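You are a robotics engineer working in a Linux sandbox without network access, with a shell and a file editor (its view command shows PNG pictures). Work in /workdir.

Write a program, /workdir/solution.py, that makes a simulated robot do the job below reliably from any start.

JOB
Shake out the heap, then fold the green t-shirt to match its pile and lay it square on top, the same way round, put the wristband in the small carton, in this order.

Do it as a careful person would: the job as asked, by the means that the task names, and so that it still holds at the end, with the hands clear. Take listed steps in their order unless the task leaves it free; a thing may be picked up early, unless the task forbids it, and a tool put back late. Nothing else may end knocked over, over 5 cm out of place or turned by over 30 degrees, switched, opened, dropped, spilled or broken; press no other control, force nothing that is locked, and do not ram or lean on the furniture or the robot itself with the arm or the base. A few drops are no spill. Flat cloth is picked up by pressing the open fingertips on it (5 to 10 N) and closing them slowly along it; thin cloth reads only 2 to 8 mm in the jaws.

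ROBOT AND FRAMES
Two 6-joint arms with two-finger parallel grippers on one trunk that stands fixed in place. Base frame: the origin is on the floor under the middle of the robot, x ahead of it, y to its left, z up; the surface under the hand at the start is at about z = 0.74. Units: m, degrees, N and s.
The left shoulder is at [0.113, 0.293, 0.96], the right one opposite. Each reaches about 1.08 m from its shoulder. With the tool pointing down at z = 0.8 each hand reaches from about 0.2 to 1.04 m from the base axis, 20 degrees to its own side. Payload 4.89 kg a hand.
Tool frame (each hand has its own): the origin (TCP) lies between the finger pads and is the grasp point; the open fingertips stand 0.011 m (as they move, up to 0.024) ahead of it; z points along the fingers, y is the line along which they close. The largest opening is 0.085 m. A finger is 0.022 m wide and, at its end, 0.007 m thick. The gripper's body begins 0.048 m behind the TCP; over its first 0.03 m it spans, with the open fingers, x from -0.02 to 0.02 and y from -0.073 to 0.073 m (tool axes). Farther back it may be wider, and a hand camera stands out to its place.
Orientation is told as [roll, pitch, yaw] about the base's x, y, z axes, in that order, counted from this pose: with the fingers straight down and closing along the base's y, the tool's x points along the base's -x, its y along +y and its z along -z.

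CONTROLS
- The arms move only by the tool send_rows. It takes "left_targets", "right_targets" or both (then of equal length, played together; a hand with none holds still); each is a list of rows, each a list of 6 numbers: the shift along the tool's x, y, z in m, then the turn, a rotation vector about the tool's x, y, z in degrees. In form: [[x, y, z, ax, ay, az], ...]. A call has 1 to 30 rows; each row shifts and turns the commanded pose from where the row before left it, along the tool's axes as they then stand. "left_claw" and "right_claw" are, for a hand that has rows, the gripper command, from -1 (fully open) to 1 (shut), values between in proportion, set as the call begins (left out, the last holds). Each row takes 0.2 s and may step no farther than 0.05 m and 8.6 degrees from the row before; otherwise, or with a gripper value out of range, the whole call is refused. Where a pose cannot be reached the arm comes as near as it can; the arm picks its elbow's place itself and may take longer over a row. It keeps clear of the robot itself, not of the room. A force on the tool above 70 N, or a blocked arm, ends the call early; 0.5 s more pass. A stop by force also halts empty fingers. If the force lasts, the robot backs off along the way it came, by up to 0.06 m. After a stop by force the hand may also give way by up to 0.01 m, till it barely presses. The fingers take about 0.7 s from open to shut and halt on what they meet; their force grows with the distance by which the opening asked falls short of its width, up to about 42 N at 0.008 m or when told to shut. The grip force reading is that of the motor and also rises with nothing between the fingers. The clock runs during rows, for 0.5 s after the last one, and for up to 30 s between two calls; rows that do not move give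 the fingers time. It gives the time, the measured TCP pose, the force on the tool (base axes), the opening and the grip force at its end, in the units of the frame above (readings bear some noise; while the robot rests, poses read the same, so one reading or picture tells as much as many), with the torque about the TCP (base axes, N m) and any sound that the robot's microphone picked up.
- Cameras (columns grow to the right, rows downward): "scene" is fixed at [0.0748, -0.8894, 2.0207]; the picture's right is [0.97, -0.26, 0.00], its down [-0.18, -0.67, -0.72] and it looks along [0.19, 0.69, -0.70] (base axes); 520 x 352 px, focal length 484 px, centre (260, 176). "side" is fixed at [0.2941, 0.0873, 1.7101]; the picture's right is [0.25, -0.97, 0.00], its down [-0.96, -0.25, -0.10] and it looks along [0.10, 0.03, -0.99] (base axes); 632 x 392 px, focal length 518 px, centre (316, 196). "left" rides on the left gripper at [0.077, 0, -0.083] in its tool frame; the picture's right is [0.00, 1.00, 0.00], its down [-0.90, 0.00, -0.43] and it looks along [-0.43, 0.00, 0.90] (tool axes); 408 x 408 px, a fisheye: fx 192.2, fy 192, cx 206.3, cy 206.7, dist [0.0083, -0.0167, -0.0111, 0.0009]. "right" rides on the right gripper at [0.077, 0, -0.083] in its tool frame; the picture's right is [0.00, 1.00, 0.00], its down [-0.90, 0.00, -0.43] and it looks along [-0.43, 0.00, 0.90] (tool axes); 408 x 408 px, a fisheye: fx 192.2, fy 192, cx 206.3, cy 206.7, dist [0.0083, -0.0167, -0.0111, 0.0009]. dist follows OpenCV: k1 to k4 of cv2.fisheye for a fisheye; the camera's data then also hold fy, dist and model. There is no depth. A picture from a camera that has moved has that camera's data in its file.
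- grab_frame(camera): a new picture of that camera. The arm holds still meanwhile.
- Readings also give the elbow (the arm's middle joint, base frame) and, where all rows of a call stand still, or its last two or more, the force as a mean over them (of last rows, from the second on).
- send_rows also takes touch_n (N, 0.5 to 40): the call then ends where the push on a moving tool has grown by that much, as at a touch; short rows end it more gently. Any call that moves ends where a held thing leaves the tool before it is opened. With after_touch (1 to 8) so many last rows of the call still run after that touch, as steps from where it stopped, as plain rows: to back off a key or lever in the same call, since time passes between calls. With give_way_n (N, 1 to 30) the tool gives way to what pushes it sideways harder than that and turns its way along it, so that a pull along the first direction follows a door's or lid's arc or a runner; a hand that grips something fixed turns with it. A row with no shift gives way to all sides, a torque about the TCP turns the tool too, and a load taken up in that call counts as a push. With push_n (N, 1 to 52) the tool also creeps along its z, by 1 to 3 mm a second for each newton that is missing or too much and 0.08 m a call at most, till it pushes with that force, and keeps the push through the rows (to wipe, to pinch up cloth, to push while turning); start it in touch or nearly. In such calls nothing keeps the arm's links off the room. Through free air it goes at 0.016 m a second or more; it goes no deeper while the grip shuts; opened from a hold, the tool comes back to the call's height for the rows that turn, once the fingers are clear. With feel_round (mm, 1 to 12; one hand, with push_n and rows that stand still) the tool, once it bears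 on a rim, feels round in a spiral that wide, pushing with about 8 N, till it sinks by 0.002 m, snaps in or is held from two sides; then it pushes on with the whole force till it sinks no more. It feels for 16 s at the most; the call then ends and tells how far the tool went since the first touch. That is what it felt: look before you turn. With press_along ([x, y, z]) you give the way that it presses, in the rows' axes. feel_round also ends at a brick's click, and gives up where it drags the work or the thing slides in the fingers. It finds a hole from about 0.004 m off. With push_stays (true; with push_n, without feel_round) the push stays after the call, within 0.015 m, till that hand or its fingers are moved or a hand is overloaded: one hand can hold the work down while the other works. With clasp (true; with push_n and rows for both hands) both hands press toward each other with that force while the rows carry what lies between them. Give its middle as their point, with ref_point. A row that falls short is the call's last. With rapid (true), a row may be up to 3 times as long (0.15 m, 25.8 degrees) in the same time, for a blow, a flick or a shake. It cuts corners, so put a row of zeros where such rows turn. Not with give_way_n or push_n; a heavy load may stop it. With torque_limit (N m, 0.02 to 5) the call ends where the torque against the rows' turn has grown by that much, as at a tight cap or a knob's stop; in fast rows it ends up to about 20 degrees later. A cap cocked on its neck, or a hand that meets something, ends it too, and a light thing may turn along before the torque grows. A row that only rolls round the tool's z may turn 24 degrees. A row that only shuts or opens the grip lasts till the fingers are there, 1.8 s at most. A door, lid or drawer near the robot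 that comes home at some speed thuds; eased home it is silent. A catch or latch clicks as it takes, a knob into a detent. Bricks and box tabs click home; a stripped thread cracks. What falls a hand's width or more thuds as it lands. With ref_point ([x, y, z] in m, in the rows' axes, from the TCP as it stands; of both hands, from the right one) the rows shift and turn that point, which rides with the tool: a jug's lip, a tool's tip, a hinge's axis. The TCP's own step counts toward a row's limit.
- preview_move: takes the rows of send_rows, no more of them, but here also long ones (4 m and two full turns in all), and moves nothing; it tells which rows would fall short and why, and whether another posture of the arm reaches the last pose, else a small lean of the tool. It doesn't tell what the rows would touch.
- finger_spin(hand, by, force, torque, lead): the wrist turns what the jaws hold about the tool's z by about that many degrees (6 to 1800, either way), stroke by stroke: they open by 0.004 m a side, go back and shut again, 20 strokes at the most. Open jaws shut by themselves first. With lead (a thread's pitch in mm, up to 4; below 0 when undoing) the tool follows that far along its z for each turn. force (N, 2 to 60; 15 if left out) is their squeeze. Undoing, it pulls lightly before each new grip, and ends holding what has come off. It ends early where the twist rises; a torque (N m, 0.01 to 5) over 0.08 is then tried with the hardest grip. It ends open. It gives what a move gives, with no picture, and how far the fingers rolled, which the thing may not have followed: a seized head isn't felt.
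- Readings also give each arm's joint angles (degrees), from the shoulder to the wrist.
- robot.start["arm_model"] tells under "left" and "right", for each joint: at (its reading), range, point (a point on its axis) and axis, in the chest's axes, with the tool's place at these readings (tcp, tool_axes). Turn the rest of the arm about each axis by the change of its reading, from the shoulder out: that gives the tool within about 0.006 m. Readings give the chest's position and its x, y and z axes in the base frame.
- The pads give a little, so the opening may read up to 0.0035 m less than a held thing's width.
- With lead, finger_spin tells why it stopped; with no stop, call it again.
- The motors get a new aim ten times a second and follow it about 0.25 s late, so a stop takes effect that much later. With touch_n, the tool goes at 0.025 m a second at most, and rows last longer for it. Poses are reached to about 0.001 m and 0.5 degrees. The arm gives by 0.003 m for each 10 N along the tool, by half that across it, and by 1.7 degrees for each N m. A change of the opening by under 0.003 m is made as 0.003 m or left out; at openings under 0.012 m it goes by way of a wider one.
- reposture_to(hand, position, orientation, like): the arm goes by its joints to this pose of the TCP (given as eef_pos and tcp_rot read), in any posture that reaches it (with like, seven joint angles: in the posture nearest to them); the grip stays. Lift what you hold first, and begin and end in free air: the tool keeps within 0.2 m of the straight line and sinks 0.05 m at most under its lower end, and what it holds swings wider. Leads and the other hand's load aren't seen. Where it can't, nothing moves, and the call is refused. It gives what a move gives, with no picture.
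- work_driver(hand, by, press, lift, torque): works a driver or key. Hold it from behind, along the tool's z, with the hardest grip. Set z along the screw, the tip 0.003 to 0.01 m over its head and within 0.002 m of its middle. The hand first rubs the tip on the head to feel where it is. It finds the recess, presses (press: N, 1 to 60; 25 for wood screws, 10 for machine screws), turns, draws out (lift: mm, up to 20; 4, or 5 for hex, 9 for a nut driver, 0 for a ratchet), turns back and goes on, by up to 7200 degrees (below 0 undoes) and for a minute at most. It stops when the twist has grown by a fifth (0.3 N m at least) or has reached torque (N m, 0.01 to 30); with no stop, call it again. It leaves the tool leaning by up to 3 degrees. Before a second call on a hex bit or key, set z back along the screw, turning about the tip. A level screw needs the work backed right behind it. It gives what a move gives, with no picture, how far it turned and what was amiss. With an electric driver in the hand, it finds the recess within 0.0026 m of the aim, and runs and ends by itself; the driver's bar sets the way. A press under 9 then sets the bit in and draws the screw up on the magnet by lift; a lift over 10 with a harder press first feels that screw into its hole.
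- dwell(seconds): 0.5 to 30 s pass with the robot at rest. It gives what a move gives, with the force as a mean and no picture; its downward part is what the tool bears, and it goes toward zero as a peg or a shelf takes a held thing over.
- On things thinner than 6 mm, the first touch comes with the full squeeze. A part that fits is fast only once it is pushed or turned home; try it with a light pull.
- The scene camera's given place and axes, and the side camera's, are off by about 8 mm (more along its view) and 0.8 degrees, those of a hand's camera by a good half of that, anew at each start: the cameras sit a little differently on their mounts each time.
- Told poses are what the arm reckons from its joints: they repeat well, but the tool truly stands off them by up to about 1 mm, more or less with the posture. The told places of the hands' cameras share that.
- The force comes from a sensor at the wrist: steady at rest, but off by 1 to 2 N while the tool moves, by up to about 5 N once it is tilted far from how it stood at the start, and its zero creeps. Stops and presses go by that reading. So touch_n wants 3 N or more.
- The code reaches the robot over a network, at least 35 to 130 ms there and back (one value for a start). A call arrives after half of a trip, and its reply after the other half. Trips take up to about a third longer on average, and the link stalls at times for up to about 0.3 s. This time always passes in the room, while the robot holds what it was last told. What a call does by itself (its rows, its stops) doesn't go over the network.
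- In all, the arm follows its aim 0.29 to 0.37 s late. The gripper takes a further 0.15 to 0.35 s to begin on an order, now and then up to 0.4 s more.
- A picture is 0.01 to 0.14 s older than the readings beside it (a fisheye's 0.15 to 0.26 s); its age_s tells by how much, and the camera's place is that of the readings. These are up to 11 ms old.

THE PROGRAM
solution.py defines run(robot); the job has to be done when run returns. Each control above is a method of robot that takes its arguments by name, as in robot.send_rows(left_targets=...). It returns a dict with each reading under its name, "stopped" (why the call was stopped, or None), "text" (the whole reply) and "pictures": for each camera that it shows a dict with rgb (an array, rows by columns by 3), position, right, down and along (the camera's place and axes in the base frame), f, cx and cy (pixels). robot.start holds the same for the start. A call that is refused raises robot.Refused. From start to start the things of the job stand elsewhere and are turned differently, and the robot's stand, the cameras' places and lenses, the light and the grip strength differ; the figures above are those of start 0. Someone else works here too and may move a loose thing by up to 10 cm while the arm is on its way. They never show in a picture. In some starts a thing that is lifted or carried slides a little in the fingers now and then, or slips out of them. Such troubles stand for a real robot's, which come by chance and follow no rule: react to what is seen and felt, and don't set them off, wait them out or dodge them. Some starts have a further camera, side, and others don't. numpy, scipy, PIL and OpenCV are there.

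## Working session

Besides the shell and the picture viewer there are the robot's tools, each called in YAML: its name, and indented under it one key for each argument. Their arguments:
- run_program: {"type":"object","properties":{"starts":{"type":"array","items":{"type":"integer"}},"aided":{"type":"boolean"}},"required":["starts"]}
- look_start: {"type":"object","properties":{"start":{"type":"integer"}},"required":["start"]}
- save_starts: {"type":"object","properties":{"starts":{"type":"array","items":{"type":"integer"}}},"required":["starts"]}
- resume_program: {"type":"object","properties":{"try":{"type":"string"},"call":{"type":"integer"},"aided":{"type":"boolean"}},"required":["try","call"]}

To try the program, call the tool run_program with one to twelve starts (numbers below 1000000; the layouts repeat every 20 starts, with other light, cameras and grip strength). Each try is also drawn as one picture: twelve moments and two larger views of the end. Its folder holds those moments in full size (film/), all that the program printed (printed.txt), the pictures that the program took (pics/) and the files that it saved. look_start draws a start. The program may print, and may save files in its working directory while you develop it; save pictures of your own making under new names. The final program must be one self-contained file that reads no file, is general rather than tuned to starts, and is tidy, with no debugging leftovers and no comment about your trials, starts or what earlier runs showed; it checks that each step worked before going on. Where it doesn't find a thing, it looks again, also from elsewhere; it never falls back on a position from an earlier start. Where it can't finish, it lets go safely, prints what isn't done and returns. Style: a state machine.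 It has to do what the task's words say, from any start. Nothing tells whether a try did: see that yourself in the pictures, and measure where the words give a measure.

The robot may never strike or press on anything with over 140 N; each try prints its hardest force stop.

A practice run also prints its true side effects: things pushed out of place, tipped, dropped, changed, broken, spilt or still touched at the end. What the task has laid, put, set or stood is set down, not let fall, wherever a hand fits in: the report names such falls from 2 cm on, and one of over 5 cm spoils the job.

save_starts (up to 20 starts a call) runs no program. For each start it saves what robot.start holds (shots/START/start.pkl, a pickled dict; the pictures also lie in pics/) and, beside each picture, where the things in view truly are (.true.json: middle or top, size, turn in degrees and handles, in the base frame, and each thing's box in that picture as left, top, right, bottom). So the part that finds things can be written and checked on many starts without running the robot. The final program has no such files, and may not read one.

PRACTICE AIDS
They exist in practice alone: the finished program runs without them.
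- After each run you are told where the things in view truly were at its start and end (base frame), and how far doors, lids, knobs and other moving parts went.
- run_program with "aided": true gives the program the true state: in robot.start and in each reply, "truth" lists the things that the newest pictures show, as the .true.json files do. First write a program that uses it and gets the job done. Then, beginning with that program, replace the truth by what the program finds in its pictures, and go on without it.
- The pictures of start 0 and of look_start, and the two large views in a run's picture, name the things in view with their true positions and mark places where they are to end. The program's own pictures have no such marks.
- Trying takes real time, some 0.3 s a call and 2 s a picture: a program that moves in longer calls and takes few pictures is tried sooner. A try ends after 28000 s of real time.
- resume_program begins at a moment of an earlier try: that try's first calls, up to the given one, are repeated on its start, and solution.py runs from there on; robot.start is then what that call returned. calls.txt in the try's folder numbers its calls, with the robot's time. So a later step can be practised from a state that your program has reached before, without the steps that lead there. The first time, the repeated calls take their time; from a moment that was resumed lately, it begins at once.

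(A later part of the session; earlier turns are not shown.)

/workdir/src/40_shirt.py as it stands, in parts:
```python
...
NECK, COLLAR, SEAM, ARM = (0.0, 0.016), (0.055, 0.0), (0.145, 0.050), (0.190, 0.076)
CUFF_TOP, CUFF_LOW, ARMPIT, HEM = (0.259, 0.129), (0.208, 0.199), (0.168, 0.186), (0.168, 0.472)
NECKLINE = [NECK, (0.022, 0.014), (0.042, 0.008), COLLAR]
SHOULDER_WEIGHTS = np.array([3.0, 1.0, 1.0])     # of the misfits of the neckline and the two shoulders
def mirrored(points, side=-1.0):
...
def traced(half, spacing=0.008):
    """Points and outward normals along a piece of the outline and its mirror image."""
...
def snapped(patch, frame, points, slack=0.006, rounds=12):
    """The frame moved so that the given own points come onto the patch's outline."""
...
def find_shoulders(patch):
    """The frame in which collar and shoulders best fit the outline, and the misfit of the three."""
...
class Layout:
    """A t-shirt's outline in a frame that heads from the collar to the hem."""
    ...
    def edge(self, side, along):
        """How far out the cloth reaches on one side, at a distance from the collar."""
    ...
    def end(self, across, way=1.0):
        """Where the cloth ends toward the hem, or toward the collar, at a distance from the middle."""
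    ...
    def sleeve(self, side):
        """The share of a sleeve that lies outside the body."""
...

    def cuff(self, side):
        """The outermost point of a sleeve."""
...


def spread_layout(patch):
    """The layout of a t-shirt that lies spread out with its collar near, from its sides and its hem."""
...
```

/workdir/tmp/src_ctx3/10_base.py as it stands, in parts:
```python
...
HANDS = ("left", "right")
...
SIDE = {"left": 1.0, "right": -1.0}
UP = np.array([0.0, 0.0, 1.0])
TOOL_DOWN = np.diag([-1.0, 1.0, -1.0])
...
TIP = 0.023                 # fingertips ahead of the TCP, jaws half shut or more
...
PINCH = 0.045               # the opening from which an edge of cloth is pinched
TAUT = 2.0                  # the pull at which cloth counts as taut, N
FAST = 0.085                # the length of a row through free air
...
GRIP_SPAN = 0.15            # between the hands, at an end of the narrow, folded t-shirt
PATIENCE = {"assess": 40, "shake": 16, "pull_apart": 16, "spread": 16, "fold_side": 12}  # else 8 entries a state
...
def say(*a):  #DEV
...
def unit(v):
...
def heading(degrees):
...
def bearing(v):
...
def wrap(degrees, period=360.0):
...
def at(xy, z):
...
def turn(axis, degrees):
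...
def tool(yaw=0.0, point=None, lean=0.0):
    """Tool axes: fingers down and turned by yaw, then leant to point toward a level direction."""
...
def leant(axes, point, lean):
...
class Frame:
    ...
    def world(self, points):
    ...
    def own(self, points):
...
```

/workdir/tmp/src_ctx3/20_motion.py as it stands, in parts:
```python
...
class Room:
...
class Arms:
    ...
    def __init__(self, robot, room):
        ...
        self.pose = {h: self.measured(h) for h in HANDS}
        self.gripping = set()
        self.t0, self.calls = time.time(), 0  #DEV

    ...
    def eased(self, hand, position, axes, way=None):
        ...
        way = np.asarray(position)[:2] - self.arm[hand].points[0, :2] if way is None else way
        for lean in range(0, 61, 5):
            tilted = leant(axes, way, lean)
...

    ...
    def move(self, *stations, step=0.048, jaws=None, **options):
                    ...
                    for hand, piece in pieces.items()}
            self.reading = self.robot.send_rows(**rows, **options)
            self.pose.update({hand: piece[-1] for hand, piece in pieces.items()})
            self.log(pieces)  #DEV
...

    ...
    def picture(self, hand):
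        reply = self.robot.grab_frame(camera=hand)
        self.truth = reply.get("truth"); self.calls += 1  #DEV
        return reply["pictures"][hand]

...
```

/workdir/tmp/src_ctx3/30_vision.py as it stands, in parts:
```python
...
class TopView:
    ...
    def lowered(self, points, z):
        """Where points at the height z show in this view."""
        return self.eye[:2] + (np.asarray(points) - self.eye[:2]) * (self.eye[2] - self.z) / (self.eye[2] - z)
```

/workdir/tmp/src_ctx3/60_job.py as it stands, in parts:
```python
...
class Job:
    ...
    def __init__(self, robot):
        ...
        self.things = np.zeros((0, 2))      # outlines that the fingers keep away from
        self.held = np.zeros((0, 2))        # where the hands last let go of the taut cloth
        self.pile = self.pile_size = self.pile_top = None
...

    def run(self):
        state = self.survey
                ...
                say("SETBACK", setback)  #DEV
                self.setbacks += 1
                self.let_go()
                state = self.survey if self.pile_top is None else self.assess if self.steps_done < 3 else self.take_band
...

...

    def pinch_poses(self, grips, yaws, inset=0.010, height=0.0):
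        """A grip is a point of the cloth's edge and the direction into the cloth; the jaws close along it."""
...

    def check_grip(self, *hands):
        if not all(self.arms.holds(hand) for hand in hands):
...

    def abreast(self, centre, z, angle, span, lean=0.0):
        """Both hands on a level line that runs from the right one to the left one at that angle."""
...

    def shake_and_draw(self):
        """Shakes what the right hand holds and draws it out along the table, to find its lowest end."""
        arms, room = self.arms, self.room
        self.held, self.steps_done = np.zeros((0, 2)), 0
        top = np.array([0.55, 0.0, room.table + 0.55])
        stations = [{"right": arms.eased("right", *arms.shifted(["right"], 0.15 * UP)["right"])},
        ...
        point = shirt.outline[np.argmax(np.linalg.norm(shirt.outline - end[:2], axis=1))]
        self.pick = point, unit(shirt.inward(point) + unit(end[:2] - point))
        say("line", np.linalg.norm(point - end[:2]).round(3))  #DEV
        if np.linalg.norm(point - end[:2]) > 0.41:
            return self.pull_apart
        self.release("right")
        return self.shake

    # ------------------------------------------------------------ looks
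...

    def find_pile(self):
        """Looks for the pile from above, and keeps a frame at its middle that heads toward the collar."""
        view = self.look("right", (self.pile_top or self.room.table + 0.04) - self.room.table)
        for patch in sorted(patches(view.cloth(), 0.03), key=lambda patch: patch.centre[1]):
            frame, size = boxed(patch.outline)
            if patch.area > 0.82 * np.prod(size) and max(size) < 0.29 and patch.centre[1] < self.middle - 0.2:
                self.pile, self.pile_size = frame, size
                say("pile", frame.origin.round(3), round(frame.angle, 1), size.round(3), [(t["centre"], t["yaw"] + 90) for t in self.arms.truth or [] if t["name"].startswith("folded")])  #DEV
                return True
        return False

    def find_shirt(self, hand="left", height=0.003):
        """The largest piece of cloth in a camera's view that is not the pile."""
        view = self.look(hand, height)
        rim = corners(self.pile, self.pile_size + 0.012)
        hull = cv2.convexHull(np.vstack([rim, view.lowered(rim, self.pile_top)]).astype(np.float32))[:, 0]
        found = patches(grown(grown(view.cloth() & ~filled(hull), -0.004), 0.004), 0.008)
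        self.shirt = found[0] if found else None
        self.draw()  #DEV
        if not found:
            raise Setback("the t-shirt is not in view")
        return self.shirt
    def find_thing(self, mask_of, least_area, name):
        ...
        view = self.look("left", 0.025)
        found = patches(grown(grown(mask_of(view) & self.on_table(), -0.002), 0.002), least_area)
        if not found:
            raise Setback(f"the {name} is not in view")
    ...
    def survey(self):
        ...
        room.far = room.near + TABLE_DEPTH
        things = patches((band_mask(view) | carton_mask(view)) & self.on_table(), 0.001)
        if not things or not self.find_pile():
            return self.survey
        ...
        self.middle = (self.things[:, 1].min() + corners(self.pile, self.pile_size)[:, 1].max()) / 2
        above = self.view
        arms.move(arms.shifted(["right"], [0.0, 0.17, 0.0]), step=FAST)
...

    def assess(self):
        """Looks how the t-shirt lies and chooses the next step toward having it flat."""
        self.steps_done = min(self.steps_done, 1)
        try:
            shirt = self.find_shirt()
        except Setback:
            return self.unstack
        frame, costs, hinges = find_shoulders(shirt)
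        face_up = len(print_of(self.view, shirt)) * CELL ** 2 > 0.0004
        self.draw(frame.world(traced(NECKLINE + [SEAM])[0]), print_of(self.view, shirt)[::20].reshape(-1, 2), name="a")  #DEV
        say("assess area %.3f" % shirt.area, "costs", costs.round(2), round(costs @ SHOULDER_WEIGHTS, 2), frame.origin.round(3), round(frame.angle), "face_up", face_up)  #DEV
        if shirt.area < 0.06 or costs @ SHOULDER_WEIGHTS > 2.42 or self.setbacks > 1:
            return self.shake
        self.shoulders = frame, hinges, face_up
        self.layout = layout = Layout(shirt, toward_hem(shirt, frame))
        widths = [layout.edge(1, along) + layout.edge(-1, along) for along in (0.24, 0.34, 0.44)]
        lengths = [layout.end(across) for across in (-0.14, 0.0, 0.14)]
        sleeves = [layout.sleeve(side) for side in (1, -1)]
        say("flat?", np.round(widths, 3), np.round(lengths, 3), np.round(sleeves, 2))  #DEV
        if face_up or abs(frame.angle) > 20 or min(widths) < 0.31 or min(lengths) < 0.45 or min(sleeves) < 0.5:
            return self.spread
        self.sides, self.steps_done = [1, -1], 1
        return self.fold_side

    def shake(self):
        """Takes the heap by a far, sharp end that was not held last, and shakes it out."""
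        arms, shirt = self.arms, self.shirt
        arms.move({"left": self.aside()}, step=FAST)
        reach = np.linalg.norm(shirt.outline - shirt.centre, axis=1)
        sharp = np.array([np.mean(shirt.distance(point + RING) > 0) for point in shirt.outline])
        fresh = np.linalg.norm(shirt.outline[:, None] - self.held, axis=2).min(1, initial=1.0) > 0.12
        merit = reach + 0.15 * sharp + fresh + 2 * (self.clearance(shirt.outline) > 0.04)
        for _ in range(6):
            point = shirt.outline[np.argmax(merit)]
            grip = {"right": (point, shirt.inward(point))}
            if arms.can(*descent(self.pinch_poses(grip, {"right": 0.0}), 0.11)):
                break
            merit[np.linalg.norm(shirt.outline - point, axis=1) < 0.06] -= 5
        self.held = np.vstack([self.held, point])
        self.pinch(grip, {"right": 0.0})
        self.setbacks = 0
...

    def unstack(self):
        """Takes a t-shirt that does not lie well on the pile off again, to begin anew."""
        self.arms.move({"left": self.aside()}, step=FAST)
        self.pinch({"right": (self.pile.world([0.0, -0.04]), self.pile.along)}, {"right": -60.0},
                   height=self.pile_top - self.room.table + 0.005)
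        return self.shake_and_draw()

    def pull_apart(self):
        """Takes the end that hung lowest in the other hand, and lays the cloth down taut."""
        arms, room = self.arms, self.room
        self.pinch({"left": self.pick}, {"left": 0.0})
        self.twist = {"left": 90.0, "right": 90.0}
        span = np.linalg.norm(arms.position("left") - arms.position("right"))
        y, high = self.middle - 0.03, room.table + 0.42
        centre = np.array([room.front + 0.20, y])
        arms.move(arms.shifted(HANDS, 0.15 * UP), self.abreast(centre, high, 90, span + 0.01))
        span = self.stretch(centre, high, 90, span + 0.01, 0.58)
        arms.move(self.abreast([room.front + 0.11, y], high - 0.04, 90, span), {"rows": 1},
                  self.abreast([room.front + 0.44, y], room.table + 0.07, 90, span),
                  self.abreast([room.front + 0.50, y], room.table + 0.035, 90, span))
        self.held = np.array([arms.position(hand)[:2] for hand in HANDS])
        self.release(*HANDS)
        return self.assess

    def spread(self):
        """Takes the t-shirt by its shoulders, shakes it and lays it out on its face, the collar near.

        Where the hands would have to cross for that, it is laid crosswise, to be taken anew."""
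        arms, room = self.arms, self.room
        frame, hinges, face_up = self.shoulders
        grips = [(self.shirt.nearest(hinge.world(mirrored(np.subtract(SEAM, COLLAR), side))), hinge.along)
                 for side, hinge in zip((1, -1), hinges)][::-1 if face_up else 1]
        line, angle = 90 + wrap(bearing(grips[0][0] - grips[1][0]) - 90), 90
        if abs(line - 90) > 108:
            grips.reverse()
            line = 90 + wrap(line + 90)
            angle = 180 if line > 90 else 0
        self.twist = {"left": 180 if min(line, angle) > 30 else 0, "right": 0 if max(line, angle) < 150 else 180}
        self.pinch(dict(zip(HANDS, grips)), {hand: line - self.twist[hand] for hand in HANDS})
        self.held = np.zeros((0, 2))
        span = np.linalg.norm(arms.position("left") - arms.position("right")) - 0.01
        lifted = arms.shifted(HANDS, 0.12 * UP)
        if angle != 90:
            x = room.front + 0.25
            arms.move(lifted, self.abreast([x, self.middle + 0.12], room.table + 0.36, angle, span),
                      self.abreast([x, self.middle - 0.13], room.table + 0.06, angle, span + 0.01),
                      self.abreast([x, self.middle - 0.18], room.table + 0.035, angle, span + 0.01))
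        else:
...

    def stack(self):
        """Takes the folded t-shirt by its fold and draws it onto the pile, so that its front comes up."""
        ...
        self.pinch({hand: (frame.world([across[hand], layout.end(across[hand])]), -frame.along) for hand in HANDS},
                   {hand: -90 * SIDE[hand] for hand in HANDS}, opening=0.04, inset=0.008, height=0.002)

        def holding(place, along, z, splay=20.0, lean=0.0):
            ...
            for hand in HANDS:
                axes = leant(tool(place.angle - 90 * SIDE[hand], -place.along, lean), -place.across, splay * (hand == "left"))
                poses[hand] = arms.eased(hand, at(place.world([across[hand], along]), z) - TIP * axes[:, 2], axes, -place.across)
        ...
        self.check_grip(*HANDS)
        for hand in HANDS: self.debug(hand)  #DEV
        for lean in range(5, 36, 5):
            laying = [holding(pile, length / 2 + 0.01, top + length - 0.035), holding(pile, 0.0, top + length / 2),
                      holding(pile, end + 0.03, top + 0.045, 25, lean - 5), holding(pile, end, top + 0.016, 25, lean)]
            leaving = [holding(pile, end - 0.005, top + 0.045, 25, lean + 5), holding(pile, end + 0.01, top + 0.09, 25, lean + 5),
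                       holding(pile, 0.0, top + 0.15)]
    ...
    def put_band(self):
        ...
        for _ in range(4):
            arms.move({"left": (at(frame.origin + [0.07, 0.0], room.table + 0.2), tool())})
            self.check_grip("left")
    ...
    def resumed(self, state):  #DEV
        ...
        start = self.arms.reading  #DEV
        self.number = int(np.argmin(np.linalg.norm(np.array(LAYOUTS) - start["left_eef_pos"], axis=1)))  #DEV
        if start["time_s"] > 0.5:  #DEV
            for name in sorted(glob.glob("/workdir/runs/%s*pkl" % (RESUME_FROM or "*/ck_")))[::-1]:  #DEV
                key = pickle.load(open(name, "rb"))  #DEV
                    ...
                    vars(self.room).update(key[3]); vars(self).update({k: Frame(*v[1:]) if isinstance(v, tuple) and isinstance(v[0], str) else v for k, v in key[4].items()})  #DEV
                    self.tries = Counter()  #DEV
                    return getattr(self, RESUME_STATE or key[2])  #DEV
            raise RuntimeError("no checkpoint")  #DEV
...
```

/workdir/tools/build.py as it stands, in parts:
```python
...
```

```bash
cd /workdir && python - <<'E'
p='src/60_job.py'; s=open(p).read()
def between(a,b,new):
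    global s
    i=s.index(a); j=s.index(b,i); s=s[:i]+new+s[j:]
def rep(a,b):
    global s
    assert s.count(a)==1,(a,s.count(a)); s=s.replace(a,b)

between('''        self.held = np.zeros((0, 2))        # where''','''    def run(self):''','''        self.held = np.zeros((0, 2))        # where the hands last held the cloth
        self.pile = self.pile_size = self.pile_top = None
        self.view = self.shirt = self.layout = self.carton = None
        self.grips, self.sides = {}, []     # the pinches and the folds that come next
        self.tries, self.spreads = Counter(), 0
        self.steps_done = 0

''')
rep('''                self.setbacks += 1
''','')
between('''    def pinch_poses(''','''    def check_grip(''','''    def pinch_poses(self, grips, yaws, inset=0.005, height=0.0):
        """A grip is a point of the cloth's edge and the direction into the cloth; the jaws close along it."""
        return {hand: self.arms.eased(hand, at(point + inset * inward, self.room.table + height + TIP),
                                      tool(yaws[hand] + wrap(bearing(inward) - 90 - yaws[hand], 180)))
                for hand, (point, inward) in grips.items()}

    def pinch(self, grips, yaws=AHEAD, opening=0.035, inset=0.005, height=0.0):
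        """Pinches edges of the cloth, and tries once more, further in, with a hand that stays empty."""
        arms = self.arms
        for attempt in range(2):
            poses = self.pinch_poses(grips, yaws, inset + 0.01 * attempt, height - 0.001 * attempt)
            arms.move(*descent(poses, 0.04 if attempt else 0.11), jaws={hand: opening for hand in grips})
            arms.set_jaws(grips, 0.0, gripping=True)
            grips = {hand: grip for hand, grip in grips.items() if not arms.holds(hand)}
            if not grips:
                return
            arms.move(arms.shifted(grips, 0.04 * UP))
        raise Setback("the cloth was missed")

''')
between('''    def abreast(''','''    def shake_and_draw(''','''    def abreast(self, centre, z, span, yaws, lean=0.0, turned=0.0):
        """Both hands side by side on a level line."""
        half = heading(90 + turned) * span / 2
        return {hand: self.arms.eased(hand, at(centre + SIDE[hand] * half, z),
                                      tool(yaws[hand] + turned, heading(turned), lean)) for hand in HANDS}

    def stretch(self, centre, z, span, yaws, longest):
        """Parts the hands till the cloth between them is taut, and gives their distance."""
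        arms = self.arms
        while span < longest:
            span += 0.015
            arms.move(self.abreast(centre, z, span, yaws))
            self.check_grip(*HANDS)
            if (arms.force("right") - arms.force("left"))[1] > 2 * TAUT:
                break
        return span

    def arc(self, starts, targets, way, lean):
        """The stations that carry pinched edges over the cloth to their targets, which lie toward way."""
        stations = []
        for share, rise, tilt in ((0.12, 0.4, 0.0), (0.4, 0.8, 0.3), (0.65, 0.7, 0.7), (0.9, 0.25, 1.0), (1.0, 0.0, 1.0)):
            stations.append({})
            for hand, (start, axes) in starts.items():
                start = start + TIP * axes[:, 2]
                path = targets[hand] - start
                skew = wrap(bearing(axes[:, 1]) - bearing(way), 180)
                axes = leant(turn(UP, -2 * skew * share) @ axes, -way, tilt * lean)
                tip = start + share * path + (0.008 * (1 - share) + rise * np.linalg.norm(path) / 2) * UP
                stations[-1][hand] = self.arms.eased(hand, tip - TIP * axes[:, 2], axes)
        return stations

    def turn_over(self, targets, way, lean):
        """Lays the pinched edges down at their targets and slips off them."""
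        arms = self.arms
        arms.move(*self.arc(arms.pose, targets, way, lean), step=0.035)
        self.check_grip(*HANDS)
        self.debug("scene")  #DEV
        arms.set_jaws(HANDS, 0.02)
        arms.move(*({hand: arms.eased(hand, *pose) for hand, pose in arms.shifted(HANDS, by).items()}
                    for by in (at(0.03 * way, LEAVE), at(0.05 * way, 0.08))), step=0.03)
        self.withdraw(*HANDS)

''')
rep('''        self.held, self.steps_done = np.zeros((0, 2)), 0
''','''        self.spreads = self.steps_done = 0
''')
rep('''        self.pick = point, unit(shirt.inward(point) + unit(end[:2] - point))
''','''        self.grips = {"left": (point, unit(shirt.inward(point) + unit(end[:2] - point)))}
''')
rep('''        self.release("right")
        return self.shake
''','''        self.held = end[None, :2]
        self.release("right")
        return self.assess
''')
between('''    def find_pile(self):''','''    def find_shirt(''','''    def find_pile(self):
        """Looks for the pile from above, and keeps a frame at its middle that heads toward the collar."""
        view = self.look("right", (self.pile_top or self.room.table + 0.04) - self.room.table)
        for patch in sorted(patches(view.cloth(), 0.03), key=lambda patch: patch.centre[1]):
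            frame, size = boxed(patch.outline)
            alike = max(size) < 0.29 if self.pile_top is None else np.abs(size - self.pile_size).max() < 0.012
            if alike and patch.area > 0.82 * np.prod(size) and patch.centre[1] < self.middle - 0.2:
                self.pile, self.pile_size = frame, size if self.pile_top is None else self.pile_size
                say("pile", frame.origin.round(3), round(frame.angle, 1), size.round(3), [(t["centre"], t["yaw"] + 90) for t in self.arms.truth or [] if t["name"].startswith("folded")])  #DEV
                return True
        return False

    def find_room(self, view):
        """Finds the middle of the free room between the pile and the other things in a view."""
        things = patches((band_mask(view) | carton_mask(view)) & self.on_table(), 0.001)
        if things:
            self.things = np.vstack([view.raised(thing.outline[::4], self.room.table + 0.05) for thing in things])
            self.middle = (self.things[:, 1].min() + corners(self.pile, self.pile_size)[:, 1].max()) / 2
        return bool(things)

''')
rep('''        found = patches(grown(grown(mask_of(view) & self.on_table(), -0.002), 0.002), least_area)
''','''        mask = mask_of(view) & self.on_table()
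        if self.arms.holds("left"):
            mask &= ~view.behind(self.arms.position("left") - 0.01 * UP, 0.05)
        found = patches(grown(grown(mask, -0.002), 0.002), least_area)
''')
between('''        things = patches((band_mask(view) | carton_mask(view)) & self.on_table(), 0.001)
        if not things or''','''        above = self.view''','''        if not (self.find_pile() and self.find_room(view)):
            return self.survey
''')
between('''    def assess(self):''','''    def unstack(self):''','''    def assess(self):
        """Looks how the t-shirt lies and chooses the next step toward having it flat and on its face."""
        self.steps_done = min(self.steps_done, 1)
        self.find_pile()
        try:
            shirt = self.find_shirt()
        except Setback:
            return self.unstack
        self.find_room(self.view)
        frame, costs, shoulders = find_shoulders(shirt)
        face_up = len(print_of(self.view, shirt)) * CELL ** 2 > 0.0004
        known = shirt.area > 0.07 and costs @ SHOULDER_WEIGHTS < 2.42
        self.draw(frame.world(traced(NECKLINE + [SEAM])[0]), print_of(self.view, shirt)[::20].reshape(-1, 2), name="a")  #DEV
        say("assess area %.3f" % shirt.area, "costs", costs.round(2), round(costs @ SHOULDER_WEIGHTS, 2), frame.origin.round(3), round(frame.angle), "face_up", face_up)  #DEV
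        if shirt.area > 0.14 and not face_up:
            self.layout = spread_layout(shirt)
            if self.layout.is_flat():
                self.sides, self.steps_done = [1, -1], 1
                return self.fold_side
        if known and not face_up and abs(frame.angle) < 62 and self.spreads < 2:
            self.grips = {hand: (shirt.nearest(shoulder.world(mirrored(np.subtract(GRIP_AT, COLLAR), SIDE[hand]))), shoulder.along)
                          for hand, shoulder in zip(HANDS, shoulders)}
            return self.spread
        self.grips = {"right": self.loose_end(frame.world(mirrored([HEM, ARM], 1 if face_up else -1)) if known else [])}
        return self.shake

    def loose_end(self, wanted):
        """A far, sharp end of the cloth that the right hand can pinch: near a wanted point, else one not held last."""
        shirt, outline = self.shirt, self.shirt.outline
        sharp = np.array([np.mean(shirt.distance(point + RING) > 0) for point in outline])
        fresh = np.linalg.norm(outline[:, None] - self.held, axis=2).min(1, initial=1.0) > 0.12
        merit = np.linalg.norm(outline - shirt.centre, axis=1) + 0.15 * sharp + fresh + 8 * (self.clearance(outline) > 0.04)
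        for point, reach, worth in zip(wanted, (0.11, 0.05), (4, 2)):
            merit += worth * (np.linalg.norm(outline - point, axis=1) < reach)
        for _ in range(6):
            point = outline[np.argmax(merit)]
            if self.arms.admits("right", self.pinch_poses({"right": (point, shirt.inward(point))}, AHEAD)["right"]):
                break
            merit[np.linalg.norm(outline - point, axis=1) < 0.06] -= 20
        return point, shirt.inward(point)

    def shake(self):
        """Takes the heap by one end and shakes it out.

        Whether the cloth will come to lie on its face depends on which of its sides the right hand takes."""
        self.arms.move({"left": self.aside()}, step=FAST)
        self.held = np.vstack([self.held, self.grips["right"][0]])
        self.pinch(self.grips, opening=PINCH, inset=0.01)
        return self.shake_and_draw()

''')
rep('''        self.pinch({"right": (self.pile.world([0.0, -0.04]), self.pile.along)}, {"right": -60.0},
                   height=self.pile_top - self.room.table + 0.005)
''','''        self.pinch({"right": (self.pile.world([0.0, -0.04]), self.pile.along)}, {"right": -60.0}, opening=PINCH,
                   height=self.pile_top - self.room.table + 0.008)
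''')
between('''    def pull_apart(self):''','''    def stack(self):''','''    def pull_apart(self):
        """Takes the end that hung lowest in the other hand, and lays the cloth down taut."""
        arms, room = self.arms, self.room
        self.pinch(self.grips, opening=PULL_PINCH[0], inset=PULL_PINCH[1])
        span = np.linalg.norm(arms.position("left") - arms.position("right")) + 0.01
        y, high = self.middle - 0.03, room.table + 0.42
        centre = np.array([room.front + 0.20, y])
        arms.move(arms.shifted(HANDS, 0.15 * UP), self.abreast(centre, high, span, AHEAD))
        span = self.stretch(centre, high, span, AHEAD, 0.58)
        arms.move(self.abreast([room.front + 0.11, y], high - 0.04, span, AHEAD), {"rows": 1},
                  self.abreast([room.front + 0.44, y], room.table + 0.07, span, AHEAD),
                  self.abreast([room.front + 0.50, y], room.table + 0.035, span, AHEAD))
        self.held = np.array([arms.position(hand)[:2] for hand in HANDS])
        self.release(*HANDS)
        return self.assess

    def spread(self):
        """Takes the t-shirt by its shoulders, shakes it and lays it out on its face, the collar near."""
        arms, room = self.arms, self.room
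        self.spreads += 1
        line = self.grips["left"][0] - self.grips["right"][0]
        turned = wrap(bearing(line) - 90)
        self.pinch(self.grips, {hand: INWARD[hand] + turned for hand in HANDS})
        self.held = np.zeros((0, 2))
        centre, high, span = np.array([room.near + 0.33, self.middle]), room.table + 0.5, np.linalg.norm(line) - 0.01
        arms.move(arms.shifted(HANDS, 0.12 * UP), self.abreast(centre, high - 0.2, span, INWARD, turned=turned / 2),
                  self.abreast(centre, high, span, INWARD))
        span = self.stretch(centre, high, span, INWARD, span + 0.08) - RELAX
        say("span", round(span, 3), round(np.linalg.norm(line), 3))  #DEV
        stations = []
        for swing in (0.05, -0.05, 0.05, 0.0):
            stations += [dict(self.abreast(centre + [swing, 0], high - abs(swing), span, INWARD), step=0.13), {"rows": 1}]
        arms.move(*stations, {"rows": 3})
        self.check_grip(*HANDS)
        arms.move(*(self.abreast([x, self.middle], room.table + z, span, INWARD, lean) for x, z, lean in (
            (room.near + 0.44, 0.48, 45), (room.front + 0.60, 0.46, 56), *((room.front + x, z, lean) for x, z, lean in LAY_END))))
        self.release(*HANDS)
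        return self.assess

    def fold_side(self):
        """Folds one side in, by its sleeve and near its corner of the hem."""
        layout, side = self.layout, self.sides.pop(0)
        frame, half = layout.frame, self.pile_size[0] / 2
        way, along = -side * frame.across, layout.end(side * 0.14) - HEM_INSET
        ends = np.array([layout.cuff(side), frame.world([side * layout.edge(side, along), along])])
        self.draw(ends, name="g")  #DEV
        goals = frame.world(frame.own(ends) * [-1, 1] + [[side * (2 * half + SHORT[0]), -TENSION[0]], [side * (2 * half + SHORT[1]), TENSION[1]]])
        heights = self.room.table + np.array([SLEEVE_HEIGHT[0] if self.sides else SLEEVE_HEIGHT[1], 0.012])
        for hands in (HANDS, HANDS[::-1]):
            grips = {hand: (end, way) for hand, end in zip(hands, ends)}
            targets = {hand: at(goal, height) for hand, goal, height in zip(hands, goals, heights)}
            poses = self.pinch_poses(grips, AHEAD)
            if self.arms.can(*descent(poses, 0.11), *self.arc(poses, targets, way, FOLD_LEAN)):
                break
        say("hands", hands)  #DEV
        self.pinch(grips)
        self.turn_over(targets, way, FOLD_LEAN)
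        shirt = self.find_shirt()
        stays = (side * layout.outline[:, 0] < half - 0.03) & ((side * layout.outline[:, 0] < 0) | (layout.outline[:, 1] > 0.3))
        self.layout = layout = Layout(shirt, snapped(shirt, frame, layout.outline[stays][::3]))
        crease = np.array([layout.edge(side, along) for along in np.arange(0.07, 0.45, 0.02)])
        say("moved", (layout.frame.origin - frame.origin).round(3), round(layout.frame.angle - frame.angle, 1), "crease", (1000 * crease).round().astype(int).tolist())  #DEV
        if STOP_AFTER == "sides" and not self.sides: return None  #DEV
        if np.abs(crease - half).max() > 0.025:
            raise Setback("the side is not folded straight")
        return self.fold_side if self.sides else self.fold_hem

    def fold_hem(self):
        """Folds the hem up to the shoulders."""
        shirt = self.find_shirt()
        frame, size = boxed(shirt.outline)
        layout = Layout(shirt, frame)
        say("strip", frame.origin.round(3), round(frame.angle, 1), size.round(3), round(shirt.area / np.prod(size), 3))  #DEV
        across = {hand: SIDE[hand] * GRIP_SPAN / 2 for hand in HANDS}
        self.pinch({hand: (frame.world([across[hand], layout.end(across[hand])]), -frame.along) for hand in HANDS},
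                   INWARD, opening=PINCH, inset=0.01, height=0.001)
        self.turn_over({hand: at(frame.world([across[hand], HEM_SHORT - size[1] / 2]), self.room.table + 0.022) for hand in HANDS},
                       -frame.along, 25)
        return self.stack

''')
rep('''                   {hand: -90 * SIDE[hand] for hand in HANDS}, opening=0.04, inset=0.008, height=0.002)''','''                   INWARD, opening=0.04, inset=0.008, height=0.002)''')
rep('''tool(place.angle - 90 * SIDE[hand], -place.along, lean)''','''tool(place.angle + INWARD[hand], -place.along, lean)''')
rep('''        for hand in HANDS: self.debug(hand)  #DEV
        for lean in range''','''        for lean in range''')
rep('''holding(pile, end + 0.03, top + 0.045, 25, lean - 5), holding(pile, end, top + 0.016, 25, lean)]
            leaving = [holding(pile, end - 0.005, top + 0.045, 25, lean + 5), holding(pile, end + 0.01, top + 0.09, 25, lean + 5),''',
'''holding(pile, end + 0.03, top + 0.05, 25, lean - 5), holding(pile, end, top + 0.022, 25, lean)]
            leaving = [holding(pile, end - 0.005, top + 0.055, 25, lean + 5), holding(pile, end + 0.01, top + 0.1, 25, lean + 5),''')
rep('''frame.origin + [0.07, 0.0], room.table + 0.2)''','''frame.origin + [0.11, 0.0], room.table + 0.22)''')
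rep('''        self.number = int(np.argmin(np.linalg.norm(np.array(LAYOUTS) - start["left_eef_pos"], axis=1)))  #DEV
''','''        self.number = int(np.argmin(np.linalg.norm(np.array(LAYOUTS) - start["left_eef_pos"], axis=1)))  #DEV
        chosen = variant(self.number, start["time_s"] > 0.5); globals().update(chosen); say("variant", chosen)  #DEV
''')
rep('''                    self.tries = Counter()  #DEV
''','''                    self.tries = Counter(); self.arms.truth = None  #DEV
''')
open(p,'w').write(s)

p='src/10_base.py'; s=open(p).read()
rep('''UP = np.array''','''AHEAD = {"left": 0.0, "right": 0.0}         # the hands' yaws, the jaws closing sideways
INWARD = {"left": -90.0, "right": 90.0}     # the jaws closing lengthwise, the cameras on the outside
UP = np.array''')
open(p,'w').write(s)

p='src/20_motion.py'; s=open(p).read()
rep('''        reply = self.robot.grab_frame(camera=hand)
''','''        """A picture from a hand's camera, once the arm has come to rest."""
        self.robot.dwell(seconds=0.5)
        reply = self.robot.grab_frame(camera=hand)
''')
rep('self.calls += 1  #DEV\n        return','self.calls += 2  #DEV\n        return')
open(p,'w').write(s)

p='src/30_vision.py'; s=open(p).read()
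rep('''(self.eye[2] - self.z) / (self.eye[2] - z)
''','''(self.eye[2] - self.z) / (self.eye[2] - z)

    def behind(self, centre, radius):
        """The part of this view that a ball hides."""
        rays = np.dstack([GRID, np.full(GRID.shape[:2], self.z)]) - self.eye
        return np.linalg.norm(np.cross(rays, centre - self.eye), axis=2) < radius * np.linalg.norm(rays, axis=2)
''')
open(p,'w').write(s)

p='src/40_shirt.py'; s=open(p).read()
rep('''    def cuff(self, side):''','''    def is_flat(self):
        """Whether the t-shirt has its full width and length, with both sleeves out."""
        widths = [self.edge(1, along) + self.edge(-1, along) for along in (0.24, 0.34, 0.44)]
        top = mirrored(NECKLINE[-1:] + [SEAM])[::-1].tolist() + [NECK, COLLAR, SEAM]
        lacking = np.mean([self.end(across, -1) - along for across, along in top])
        say("flat?", round(self.frame.angle), np.round(widths, 3), round(lacking, 3), np.round([self.sleeve(1), self.sleeve(-1)], 2))  #DEV
        return (abs(self.frame.angle) < 20 and 0.315 < min(widths) and max(widths) < 0.36 and abs(lacking) < 0.012
                and min(self.sleeve(1), self.sleeve(-1)) > 0.55)

    def cuff(self, side):''')
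open(p,'w').write(s)
E
cat > src/55_exp.py <<'E'
RESUME_FROM, RESUME_STATE, STOP_AFTER = "", None, None  #DEV
PATIENCE.update(spread=4, shake=7, stack=1, unstack=0, fold_side=4, take_band=3, put_band=3)  #DEV
CUFF_WAY, LEAVE, GRIP_AT, PULL_PINCH, RELAX = 0, 0.025, SEAM, (0.035, 0.005), 0.0
LAY_END = (0.16, 0.07, 10), (0.10, 0.033, 0)
HEM_INSET, SHORT, TENSION, SLEEVE_HEIGHT, FOLD_LEAN, HEM_SHORT = 0.02, (0.014, 0.014), (0.0, 0.0), (0.02, 0.03), 45, 0.05
def variant(number, resumed):  #DEV
    import os, json  #DEV
    if resumed:  #DEV
        names = sorted(os.listdir("/workdir/tmp/queue"))  #DEV
        if not names: return {}  #DEV
        chosen = json.load(open("/workdir/tmp/queue/" + names[0])); os.remove("/workdir/tmp/queue/" + names[0])  #DEV
        return chosen  #DEV
    return json.load(open("/workdir/tmp/variants.json")).get(str(number), {})  #DEV


E
mkdir -p tmp/queue; echo '{}' > tmp/variants.json; python tools/build.py; cat tmp/t14.py; cat tools/mock.py | head -70
```

```text
1172 lines
# kinematic dry run of the folding, stacking and band states over extreme layouts
import sys,os,glob,json; sys.path.insert(0,'/workdir/tools')
from mock import *
globals().update(G)
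os.chdir('/workdir/tmp/mock')
def poly(fr,half): return patches(filled(fr.world(np.vstack([half,mirrored(half)[::-1]]))),0)[0]
class V: 
    colour=np.zeros(GRID.shape[:2]+(3,))
def trial(near,mid,pile,yaw,ang=0,dy=0):
    for f in glob.glob('*'): os.remove(f)
    m=Mock(10,[]); m.grab_frame=lambda camera: dict(pictures={camera:None}); J=Job(m); J.draw=lambda *a,**k:None; J.arms.truth=None
    J.room.near,J.room.far,J.room.left=near,near+0.8,mid+0.59; J.middle=mid
    J.pile,J.pile_size,J.pile_top=Frame(pile,yaw),np.array([0.209,0.233]),0.781
    J.arms.move({h:J.look_pose(h) for h in HANDS},step=FAST)
    fr=Frame((J.room.front+0.03,mid+dy),ang); half=np.array(NECKLINE+[SEAM,ARM,CUFF_TOP,CUFF_LOW,ARMPIT,HEM]); strip=np.array(NECKLINE+[(0.105,0.028),(0.105,0.472)])
    flat=poly(fr,half); one=patches(filled(fr.world(np.vstack([strip,mirrored(half)[::-1]]))),0)[0]
    seq=[one,poly(fr,strip),poly(fr,strip),poly(fr,np.array([(0.105,0),(0.105,0.235)]))]
    J.find_shirt=lambda *a: seq.pop(0); J.find_pile=lambda: True
    J.layout=Layout(flat,fr); J.sides=[1,-1]; st=J.fold_side
    try:
        while st.__name__!='inspect': name=st.__name__; st=st()
        res='ok'
    except Setback as e: res=f'{name} {J.sides}: {e}'
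    print(near,mid,pile,yaw,ang,res,[l for l in open('log.txt').read().split('\n') if l.startswith('lean')])
for a in [(0.23,-0.045,(0.41,-0.46),7),(0.18,-0.04,(0.365,-0.44),-5),(0.18,-0.04,(0.365,-0.44),10),(0.23,-0.01,(0.44,-0.42),26),(0.23,-0.04,(0.445,-0.455),-8),(0.285,-0.04,(0.475,-0.46),0),(0.285,0.055,(0.475,-0.35),0),(0.285,0.055,(0.475,-0.35),0,5),(0.285,-0.04,(0.475,-0.46),0,-5)]: trial(*a)
# kinematic mock robot: replays given pictures
import sys,pickle,os,numpy as np
sys.path.insert(0,'/workdir/tools')
from cam import load
from scipy.spatial.transform import Rotation as Rot
G={}; exec(open('/workdir/solution.py').read(),G)
class Mock:
    class Refused(Exception): pass
    def __init__(s,layout,pics):
        s.start=pickle.load(open(f'/workdir/shots/{layout}/start.pkl','rb')); s.r={k:v for k,v in s.start.items() if k!='pictures'}
        s.A=G['Arms'](s,G['Room']()); s.pose=dict(s.A.pose); s.q={h:s.A.angles(h) for h in G['HANDS']}; s.pics=list(pics); s.t=0
    def reply(s,stop=None):
        for h in s.pose:
            p,R=s.pose[h]; s.r[h+'_eef_pos']=p.tolist(); s.r[h+'_tcp_rot']=Rot.from_matrix(R@G['TOOL_DOWN']).as_euler('xyz',degrees=True).tolist()
            q=s.q[h]; s.r[h+'_joint angles']=[q[0],q[1],0,*q[2:]]
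        s.r['time_s']=s.t; s.r['stopped']=stop; s.r['text']=''; return dict(s.r)
    def send_rows(s,**k):
        stop=None
        for h in s.pose:
            rows=k.get(h+'_targets')
            if not rows: continue
            assert len(rows)<=30
            for r in rows:
                m=3 if k.get('rapid') else 1
                assert np.linalg.norm(r[:3])<=0.05*m and np.linalg.norm(r[3:])<=8.6*m,r
                p,R=s.pose[h]; s.pose[h]=(p+R@r[:3],R@Rot.from_rotvec(r[3:],degrees=True).as_matrix())
                s.q[h]=s.A.arm[h].solve(*s.pose[h],s.q[h]); assert s.q[h] is not None
                if 'touch_n' in k and s.pose[h][0][2]<(0.8055 if s.pose[h][0][1]<-0.3 and s.pose[h][0][0]<0.62 else 0.765): stop='touch'; break
            if h+'_claw' in k: s.r[h+'_gripper_width']=max((1-k[h+'_claw'])/2*0.085,0.004 if 'touch_n' in k or s.pose[h][0][2]<0.78 else 0)
            n=len(rows)
        s.t+=0.2*n+0.6
        return s.reply(stop)
    def grab_frame(s,camera):
        r=s.reply(); r['pictures']={camera:load(s.pics.pop(0)) if camera in s.pose else None}; return r
```

```bash
cd /workdir && python - <<'E'
p='src/20_motion.py'; s=open(p).read()
s=s.replace('''        self.robot.dwell(seconds=0.5)
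        reply = self.robot.grab_frame(camera=hand)
''','''        if not self.settled:
            self.robot.dwell(seconds=0.5)
            self.calls += 1  #DEV
        self.settled = True
        reply = self.robot.grab_frame(camera=hand)
''').replace('self.calls += 2  #DEV\n        return','self.calls += 1  #DEV\n        return')
s=s.replace('''        self.gripping = set()
''','''        self.gripping, self.settled = set(), True
''').replace('''            self.reading = self.robot.send_rows(**rows, **options)
''','''            self.reading, self.settled = self.robot.send_rows(**rows, **options), False
''')
open(p,'w').write(s)
p='tools/mock.py'; s=open(p).read()
s=s.replace("    def grab_frame","    def dwell(s,seconds): return s.reply()\n    def grab_frame")
open(p,'w').write(s)
E
python tools/build.py; sed -i "s/if l.startswith('lean')/if l.startswith(('lean','hands'))/" tmp/t14.py; python tmp/t14.py
```

```text
1175 lines
0.23 -0.045 (0.41, -0.46) 7 0 ok ["hands ('left', 'right')", "hands ('left', 'right')", 'lean 5']
0.18 -0.04 (0.365, -0.44) -5 0 ok ["hands ('left', 'right')", "hands ('left', 'right')", 'lean 10']
0.18 -0.04 (0.365, -0.44) 10 0 ok ["hands ('left', 'right')", "hands ('left', 'right')", 'lean 15']
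0.23 -0.01 (0.44, -0.42) 26 0 ok ["hands ('left', 'right')", "hands ('left', 'right')", 'lean 5']
0.23 -0.04 (0.445, -0.455) -8 0 ok ["hands ('left', 'right')", "hands ('left', 'right')", 'lean 5']
0.285 -0.04 (0.475, -0.46) 0 0 ok ["hands ('left', 'right')", "hands ('left', 'right')", 'lean 5']
0.285 0.055 (0.475, -0.35) 0 0 ok ["hands ('left', 'right')", "hands ('left', 'right')", 'lean 5']
0.285 0.055 (0.475, -0.35) 0 5 ok ["hands ('left', 'right')", "hands ('left', 'right')", 'lean 5']
0.285 -0.04 (0.475, -0.46) 0 -5 ok ["hands ('left', 'right')", "hands ('left', 'right')", 'lean 5']
```

```bash
cd /workdir && cat > tools/q.py <<'E'
# queue variants for resumed runs: python tools/q.py 'dict(...)' ...
import sys,json,os,glob
for f in glob.glob('/workdir/tmp/queue/*'): os.remove(f)
for k,a in enumerate(sys.argv[1:]): json.dump(eval(a),open('/workdir/tmp/queue/%02d.json'%k,'w'))
E
python tools/q.py 'dict(STOP_AFTER="sides")' 'dict(STOP_AFTER="sides")'; ls runs/011_start7/ck_* runs/011_start3/ck_03*
```

```text
runs/011_start3/ck_035.pkl
runs/011_start3/ck_036.pkl
runs/011_start7/ck_000.pkl
runs/011_start7/ck_008.pkl
runs/011_start7/ck_009.pkl
runs/011_start7/ck_017.pkl
runs/011_start7/ck_023.pkl
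runs/011_start7/ck_024.pkl
runs/011_start7/ck_030.pkl
runs/011_start7/ck_038.pkl
runs/011_start7/ck_039.pkl
runs/011_start7/ck_050.pkl
runs/011_start7/ck_051.pkl
runs/011_start7/ck_058.pkl
runs/011_start7/ck_065.pkl
runs/011_start7/ck_072.pkl
runs/011_start7/ck_086.pkl
runs/011_start7/ck_087.pkl
```

resume_program:
  try: "011_start7"
  call: 50
  aided: true

```text
start 7: the program crashed; ended at 108 s after 0 calls; force stops 0; side effects: none; picture: runs/012_start7/film.png
truly, at the start (base frame, m): green t-shirt middle [0.474, -0.02, 0.775], its own corners (two of the hem, then the upper outer ends) [[0.393, -0.015, 0.742], [0.469, 0.003, 0.741], [0.491, -0.118, 0.741], [0.413, 0.053, 0.743]], the middle of its top edge [0.565, -0.073, 0.741], 17% lying open; wristband middle [0.341, 0.287, 0.765], turned -93.0 degrees; band carton top [0.465, 0.31, 0.744], turned -95.0 degrees; small carton middle [0.465, 0.31, 0.765], turned -95.0 degrees
truly, at the end (base frame, m): green t-shirt middle [0.506, -0.019, 0.744], its own corners (two of the hem, then the upper outer ends) [[0.751, 0.149, 0.752], [0.753, -0.181, 0.746], [0.405, -0.249, 0.741], [0.433, 0.177, 0.757]], the middle of its top edge [0.295, -0.027, 0.742], 91% lying open; wristband middle [0.341, 0.287, 0.765], turned -93.0 degrees; band carton top [0.465, 0.31, 0.744], turned -95.0 degrees; folded green t-shirt middle [0.436, -0.425, 0.771], turned -64.0 degrees; folded green t-shirt middle [0.443, -0.417, 0.75], turned -67.0 degrees
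Traceback (most recent call last):
  File "solution.py", line 1174, in run
    Job(robot).run()
    ~~~~~~~~~~~~~~^^
  File "solution.py", line 665, in run
    state = state()
  File "solution.py", line 992, in fold_side
    frame, half = layout.frame, self.pile_size[0] / 2
                  ^^^^^^^^^^^^
AttributeError: 'NoneType' object has no attribute 'frame'
```

resume_program:
  try: "011_start3"
  call: 35
  aided: true

```text
start 3: the program crashed; ended at 71 s after 0 calls; force stops 0; side effects: none; picture: runs/013_start3/film.png
truly, at the start (base frame, m): green t-shirt middle [0.475, -0.042, 0.777], its own corners (two of the hem, then the upper outer ends) [[0.487, -0.11, 0.742], [0.457, -0.065, 0.742], [0.465, 0.069, 0.741], [0.538, -0.056, 0.745]], the middle of its top edge [0.482, -0.008, 0.797], 16% lying open; wristband middle [0.331, 0.339, 0.765], turned -94.0 degrees; band carton top [0.493, 0.296, 0.744], turned -70.0 degrees; small carton middle [0.493, 0.296, 0.765], turned -70.0 degrees
truly, at the end (base frame, m): green t-shirt middle [0.504, -0.05, 0.744], its own corners (two of the hem, then the upper outer ends) [[0.739, 0.128, 0.759], [0.752, -0.194, 0.752], [0.402, -0.313, 0.748], [0.377, 0.195, 0.742]], the middle of its top edge [0.294, -0.057, 0.742], 94% lying open; wristband middle [0.331, 0.339, 0.765], turned -94.0 degrees; band carton top [0.493, 0.296, 0.744], turned -70.0 degrees; folded green t-shirt middle [0.392, -0.433, 0.771], turned -90.0 degrees; folded green t-shirt middle [0.401, -0.43, 0.75], turned -93.0 degrees
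Traceback (most recent call last):
  File "solution.py", line 1174, in run
    Job(robot).run()
    ~~~~~~~~~~~~~~^^
  File "solution.py", line 665, in run
    state = state()
  File "solution.py", line 992, in fold_side
    frame, half = layout.frame, self.pile_size[0] / 2
                  ^^^^^^^^^^^^
AttributeError: 'NoneType' object has no attribute 'frame'
```

```bash
cd /workdir; ls -la --time-style=full-iso runs/01[23]*/log.txt; for d in runs/01[23]*; do echo $d; grep -v -e truth -e '^==' $d/log.txt | cut -c1-200; done
```

```text
-rw-r--r-- 1 agent agent 110 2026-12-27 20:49:33.364754937 +0000 runs/012_start7/log.txt
-rw-r--r-- 1 agent agent 109 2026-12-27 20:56:07.496926003 +0000 runs/013_start3/log.txt
runs/012_start7
variant {'STOP_AFTER': 'sides'}
resumed from /workdir/runs/011_start7/ck_051.pkl
runs/013_start3
variant {'STOP_AFTER': 'sides'}
resumed from /workdir/runs/011_start3/ck_036.pkl
```

```bash
cd /workdir && python - <<'E'
p='src/60_job.py'; s=open(p).read()
s=s.replace('''return getattr(self, RESUME_STATE or key[2])  #DEV''','''return getattr(self, RESUME_STATE or {"fold_side": "assess", "spread": "assess", "shake": "assess"}.get(key[2], key[2]))  #DEV''')
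open(p,'w').write(s)
E
python tools/build.py; python tools/q.py 'dict(STOP_AFTER="sides")' 'dict(STOP_AFTER="sides")' 'dict(STOP_AFTER="sides",HEM_INSET=0.07,TENSION=(0.01,0.01))' 'dict(STOP_AFTER="sides",HEM_INSET=0.07,TENSION=(0.01,0.01))'
```

```text
1175 lines
```

resume_program:
  try: "011_start7"
  call: 50
  aided: true

```text
start 7: the program ran to its end; ended at 141 s after 22 calls; force stops 0; side effects: none; picture: runs/014_start7/film.png
truly, at the start (base frame, m): green t-shirt middle [0.474, -0.02, 0.775], its own corners (two of the hem, then the upper outer ends) [[0.393, -0.015, 0.742], [0.469, 0.003, 0.741], [0.491, -0.118, 0.741], [0.413, 0.053, 0.743]], the middle of its top edge [0.565, -0.073, 0.741], 17% lying open; wristband middle [0.341, 0.287, 0.765], turned -93.0 degrees; band carton top [0.465, 0.31, 0.744], turned -95.0 degrees; small carton middle [0.465, 0.31, 0.765], turned -95.0 degrees
truly, at the end (base frame, m): green t-shirt middle [0.514, -0.017, 0.748], its own corners (two of the hem, then the upper outer ends) [[0.754, -0.003, 0.748], [0.754, -0.051, 0.751], [0.408, 0.006, 0.769], [0.443, -0.043, 0.744]], the middle of its top edge [0.297, -0.029, 0.742], 52% lying open; wristband middle [0.341, 0.287, 0.765], turned -93.0 degrees; band carton top [0.465, 0.307, 0.744], turned -95.0 degrees; folded green t-shirt middle [0.436, -0.425, 0.771], turned -64.0 degrees; folded green t-shirt middle [0.443, -0.417, 0.75], turned -67.0 degrees
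Not done: folding the t-shirt; laying it on its pile; putting the wristband in the carton
```

resume_program:
  try: "011_start3"
  call: 35
  aided: true

```text
start 3: the program ran to its end; ended at 249 s after 97 calls; force stops 0; side effects: none; picture: runs/015_start3/film.png
truly, at the start (base frame, m): green t-shirt middle [0.475, -0.042, 0.777], its own corners (two of the hem, then the upper outer ends) [[0.487, -0.11, 0.742], [0.457, -0.065, 0.742], [0.465, 0.069, 0.741], [0.538, -0.056, 0.745]], the middle of its top edge [0.482, -0.008, 0.797], 16% lying open; wristband middle [0.331, 0.339, 0.765], turned -94.0 degrees; band carton top [0.493, 0.296, 0.744], turned -70.0 degrees; small carton middle [0.493, 0.296, 0.765], turned -70.0 degrees
truly, at the end (base frame, m): green t-shirt middle [0.518, -0.068, 0.748], its own corners (two of the hem, then the upper outer ends) [[0.752, -0.023, 0.746], [0.765, -0.102, 0.758], [0.404, -0.102, 0.769], [0.416, -0.115, 0.754]], the middle of its top edge [0.308, -0.079, 0.742], 52% lying open; wristband middle [0.331, 0.339, 0.765], turned -94.0 degrees; band carton top [0.493, 0.296, 0.744], turned -70.0 degrees; folded green t-shirt middle [0.392, -0.433, 0.771], turned -90.0 degrees; folded green t-shirt middle [0.401, -0.43, 0.75], turned -93.0 degrees
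fold_side: an arm fell short
Not done: folding the t-shirt; laying it on its pile; putting the wristband in the carton
```

resume_program:
  try: "011_start7"
  call: 50
  aided: true

```text
start 7: the program ran to its end; ended at 142 s after 22 calls; force stops 0; side effects: none; picture: runs/016_start7/film.png
truly, at the start (base frame, m): green t-shirt middle [0.474, -0.02, 0.775], its own corners (two of the hem, then the upper outer ends) [[0.393, -0.015, 0.742], [0.469, 0.003, 0.741], [0.491, -0.118, 0.741], [0.413, 0.053, 0.743]], the middle of its top edge [0.565, -0.073, 0.741], 17% lying open; wristband middle [0.341, 0.287, 0.765], turned -93.0 degrees; band carton top [0.465, 0.31, 0.744], turned -95.0 degrees; small carton middle [0.465, 0.31, 0.765], turned -95.0 degrees
truly, at the end (base frame, m): green t-shirt middle [0.514, -0.02, 0.749], its own corners (two of the hem, then the upper outer ends) [[0.764, 0.005, 0.745], [0.759, -0.062, 0.757], [0.4, 0.003, 0.766], [0.429, -0.045, 0.745]], the middle of its top edge [0.299, -0.027, 0.742], 51% lying open; wristband middle [0.341, 0.287, 0.765], turned -93.0 degrees; band carton top [0.466, 0.307, 0.744], turned -95.0 degrees; folded green t-shirt middle [0.436, -0.425, 0.771], turned -64.0 degrees; folded green t-shirt middle [0.443, -0.417, 0.75], turned -67.0 degrees
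Not done: folding the t-shirt; laying it on its pile; putting the wristband in the carton
```

resume_program:
  try: "011_start3"
  call: 35
  aided: true

```text
start 3: the program ran to its end; ended at 104 s after 22 calls; force stops 0; side effects: none; picture: runs/017_start3/film.png
truly, at the start (base frame, m): green t-shirt middle [0.475, -0.042, 0.777], its own corners (two of the hem, then the upper outer ends) [[0.487, -0.11, 0.742], [0.457, -0.065, 0.742], [0.465, 0.069, 0.741], [0.538, -0.056, 0.745]], the middle of its top edge [0.482, -0.008, 0.797], 16% lying open; wristband middle [0.331, 0.339, 0.765], turned -94.0 degrees; band carton top [0.493, 0.296, 0.744], turned -70.0 degrees; small carton middle [0.493, 0.296, 0.765], turned -70.0 degrees
truly, at the end (base frame, m): green t-shirt middle [0.512, -0.047, 0.748], its own corners (two of the hem, then the upper outer ends) [[0.767, 0.035, 0.759], [0.723, -0.107, 0.769], [0.379, -0.011, 0.765], [0.404, -0.1, 0.755]], the middle of its top edge [0.299, -0.063, 0.742], 51% lying open; wristband middle [0.331, 0.339, 0.765], turned -94.0 degrees; band carton top [0.493, 0.296, 0.744], turned -70.0 degrees; folded green t-shirt middle [0.392, -0.437, 0.771], turned -90.0 degrees; folded green t-shirt middle [0.401, -0.434, 0.75], turned -93.0 degrees
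Not done: folding the t-shirt; laying it on its pile; putting the wristband in the carton
```

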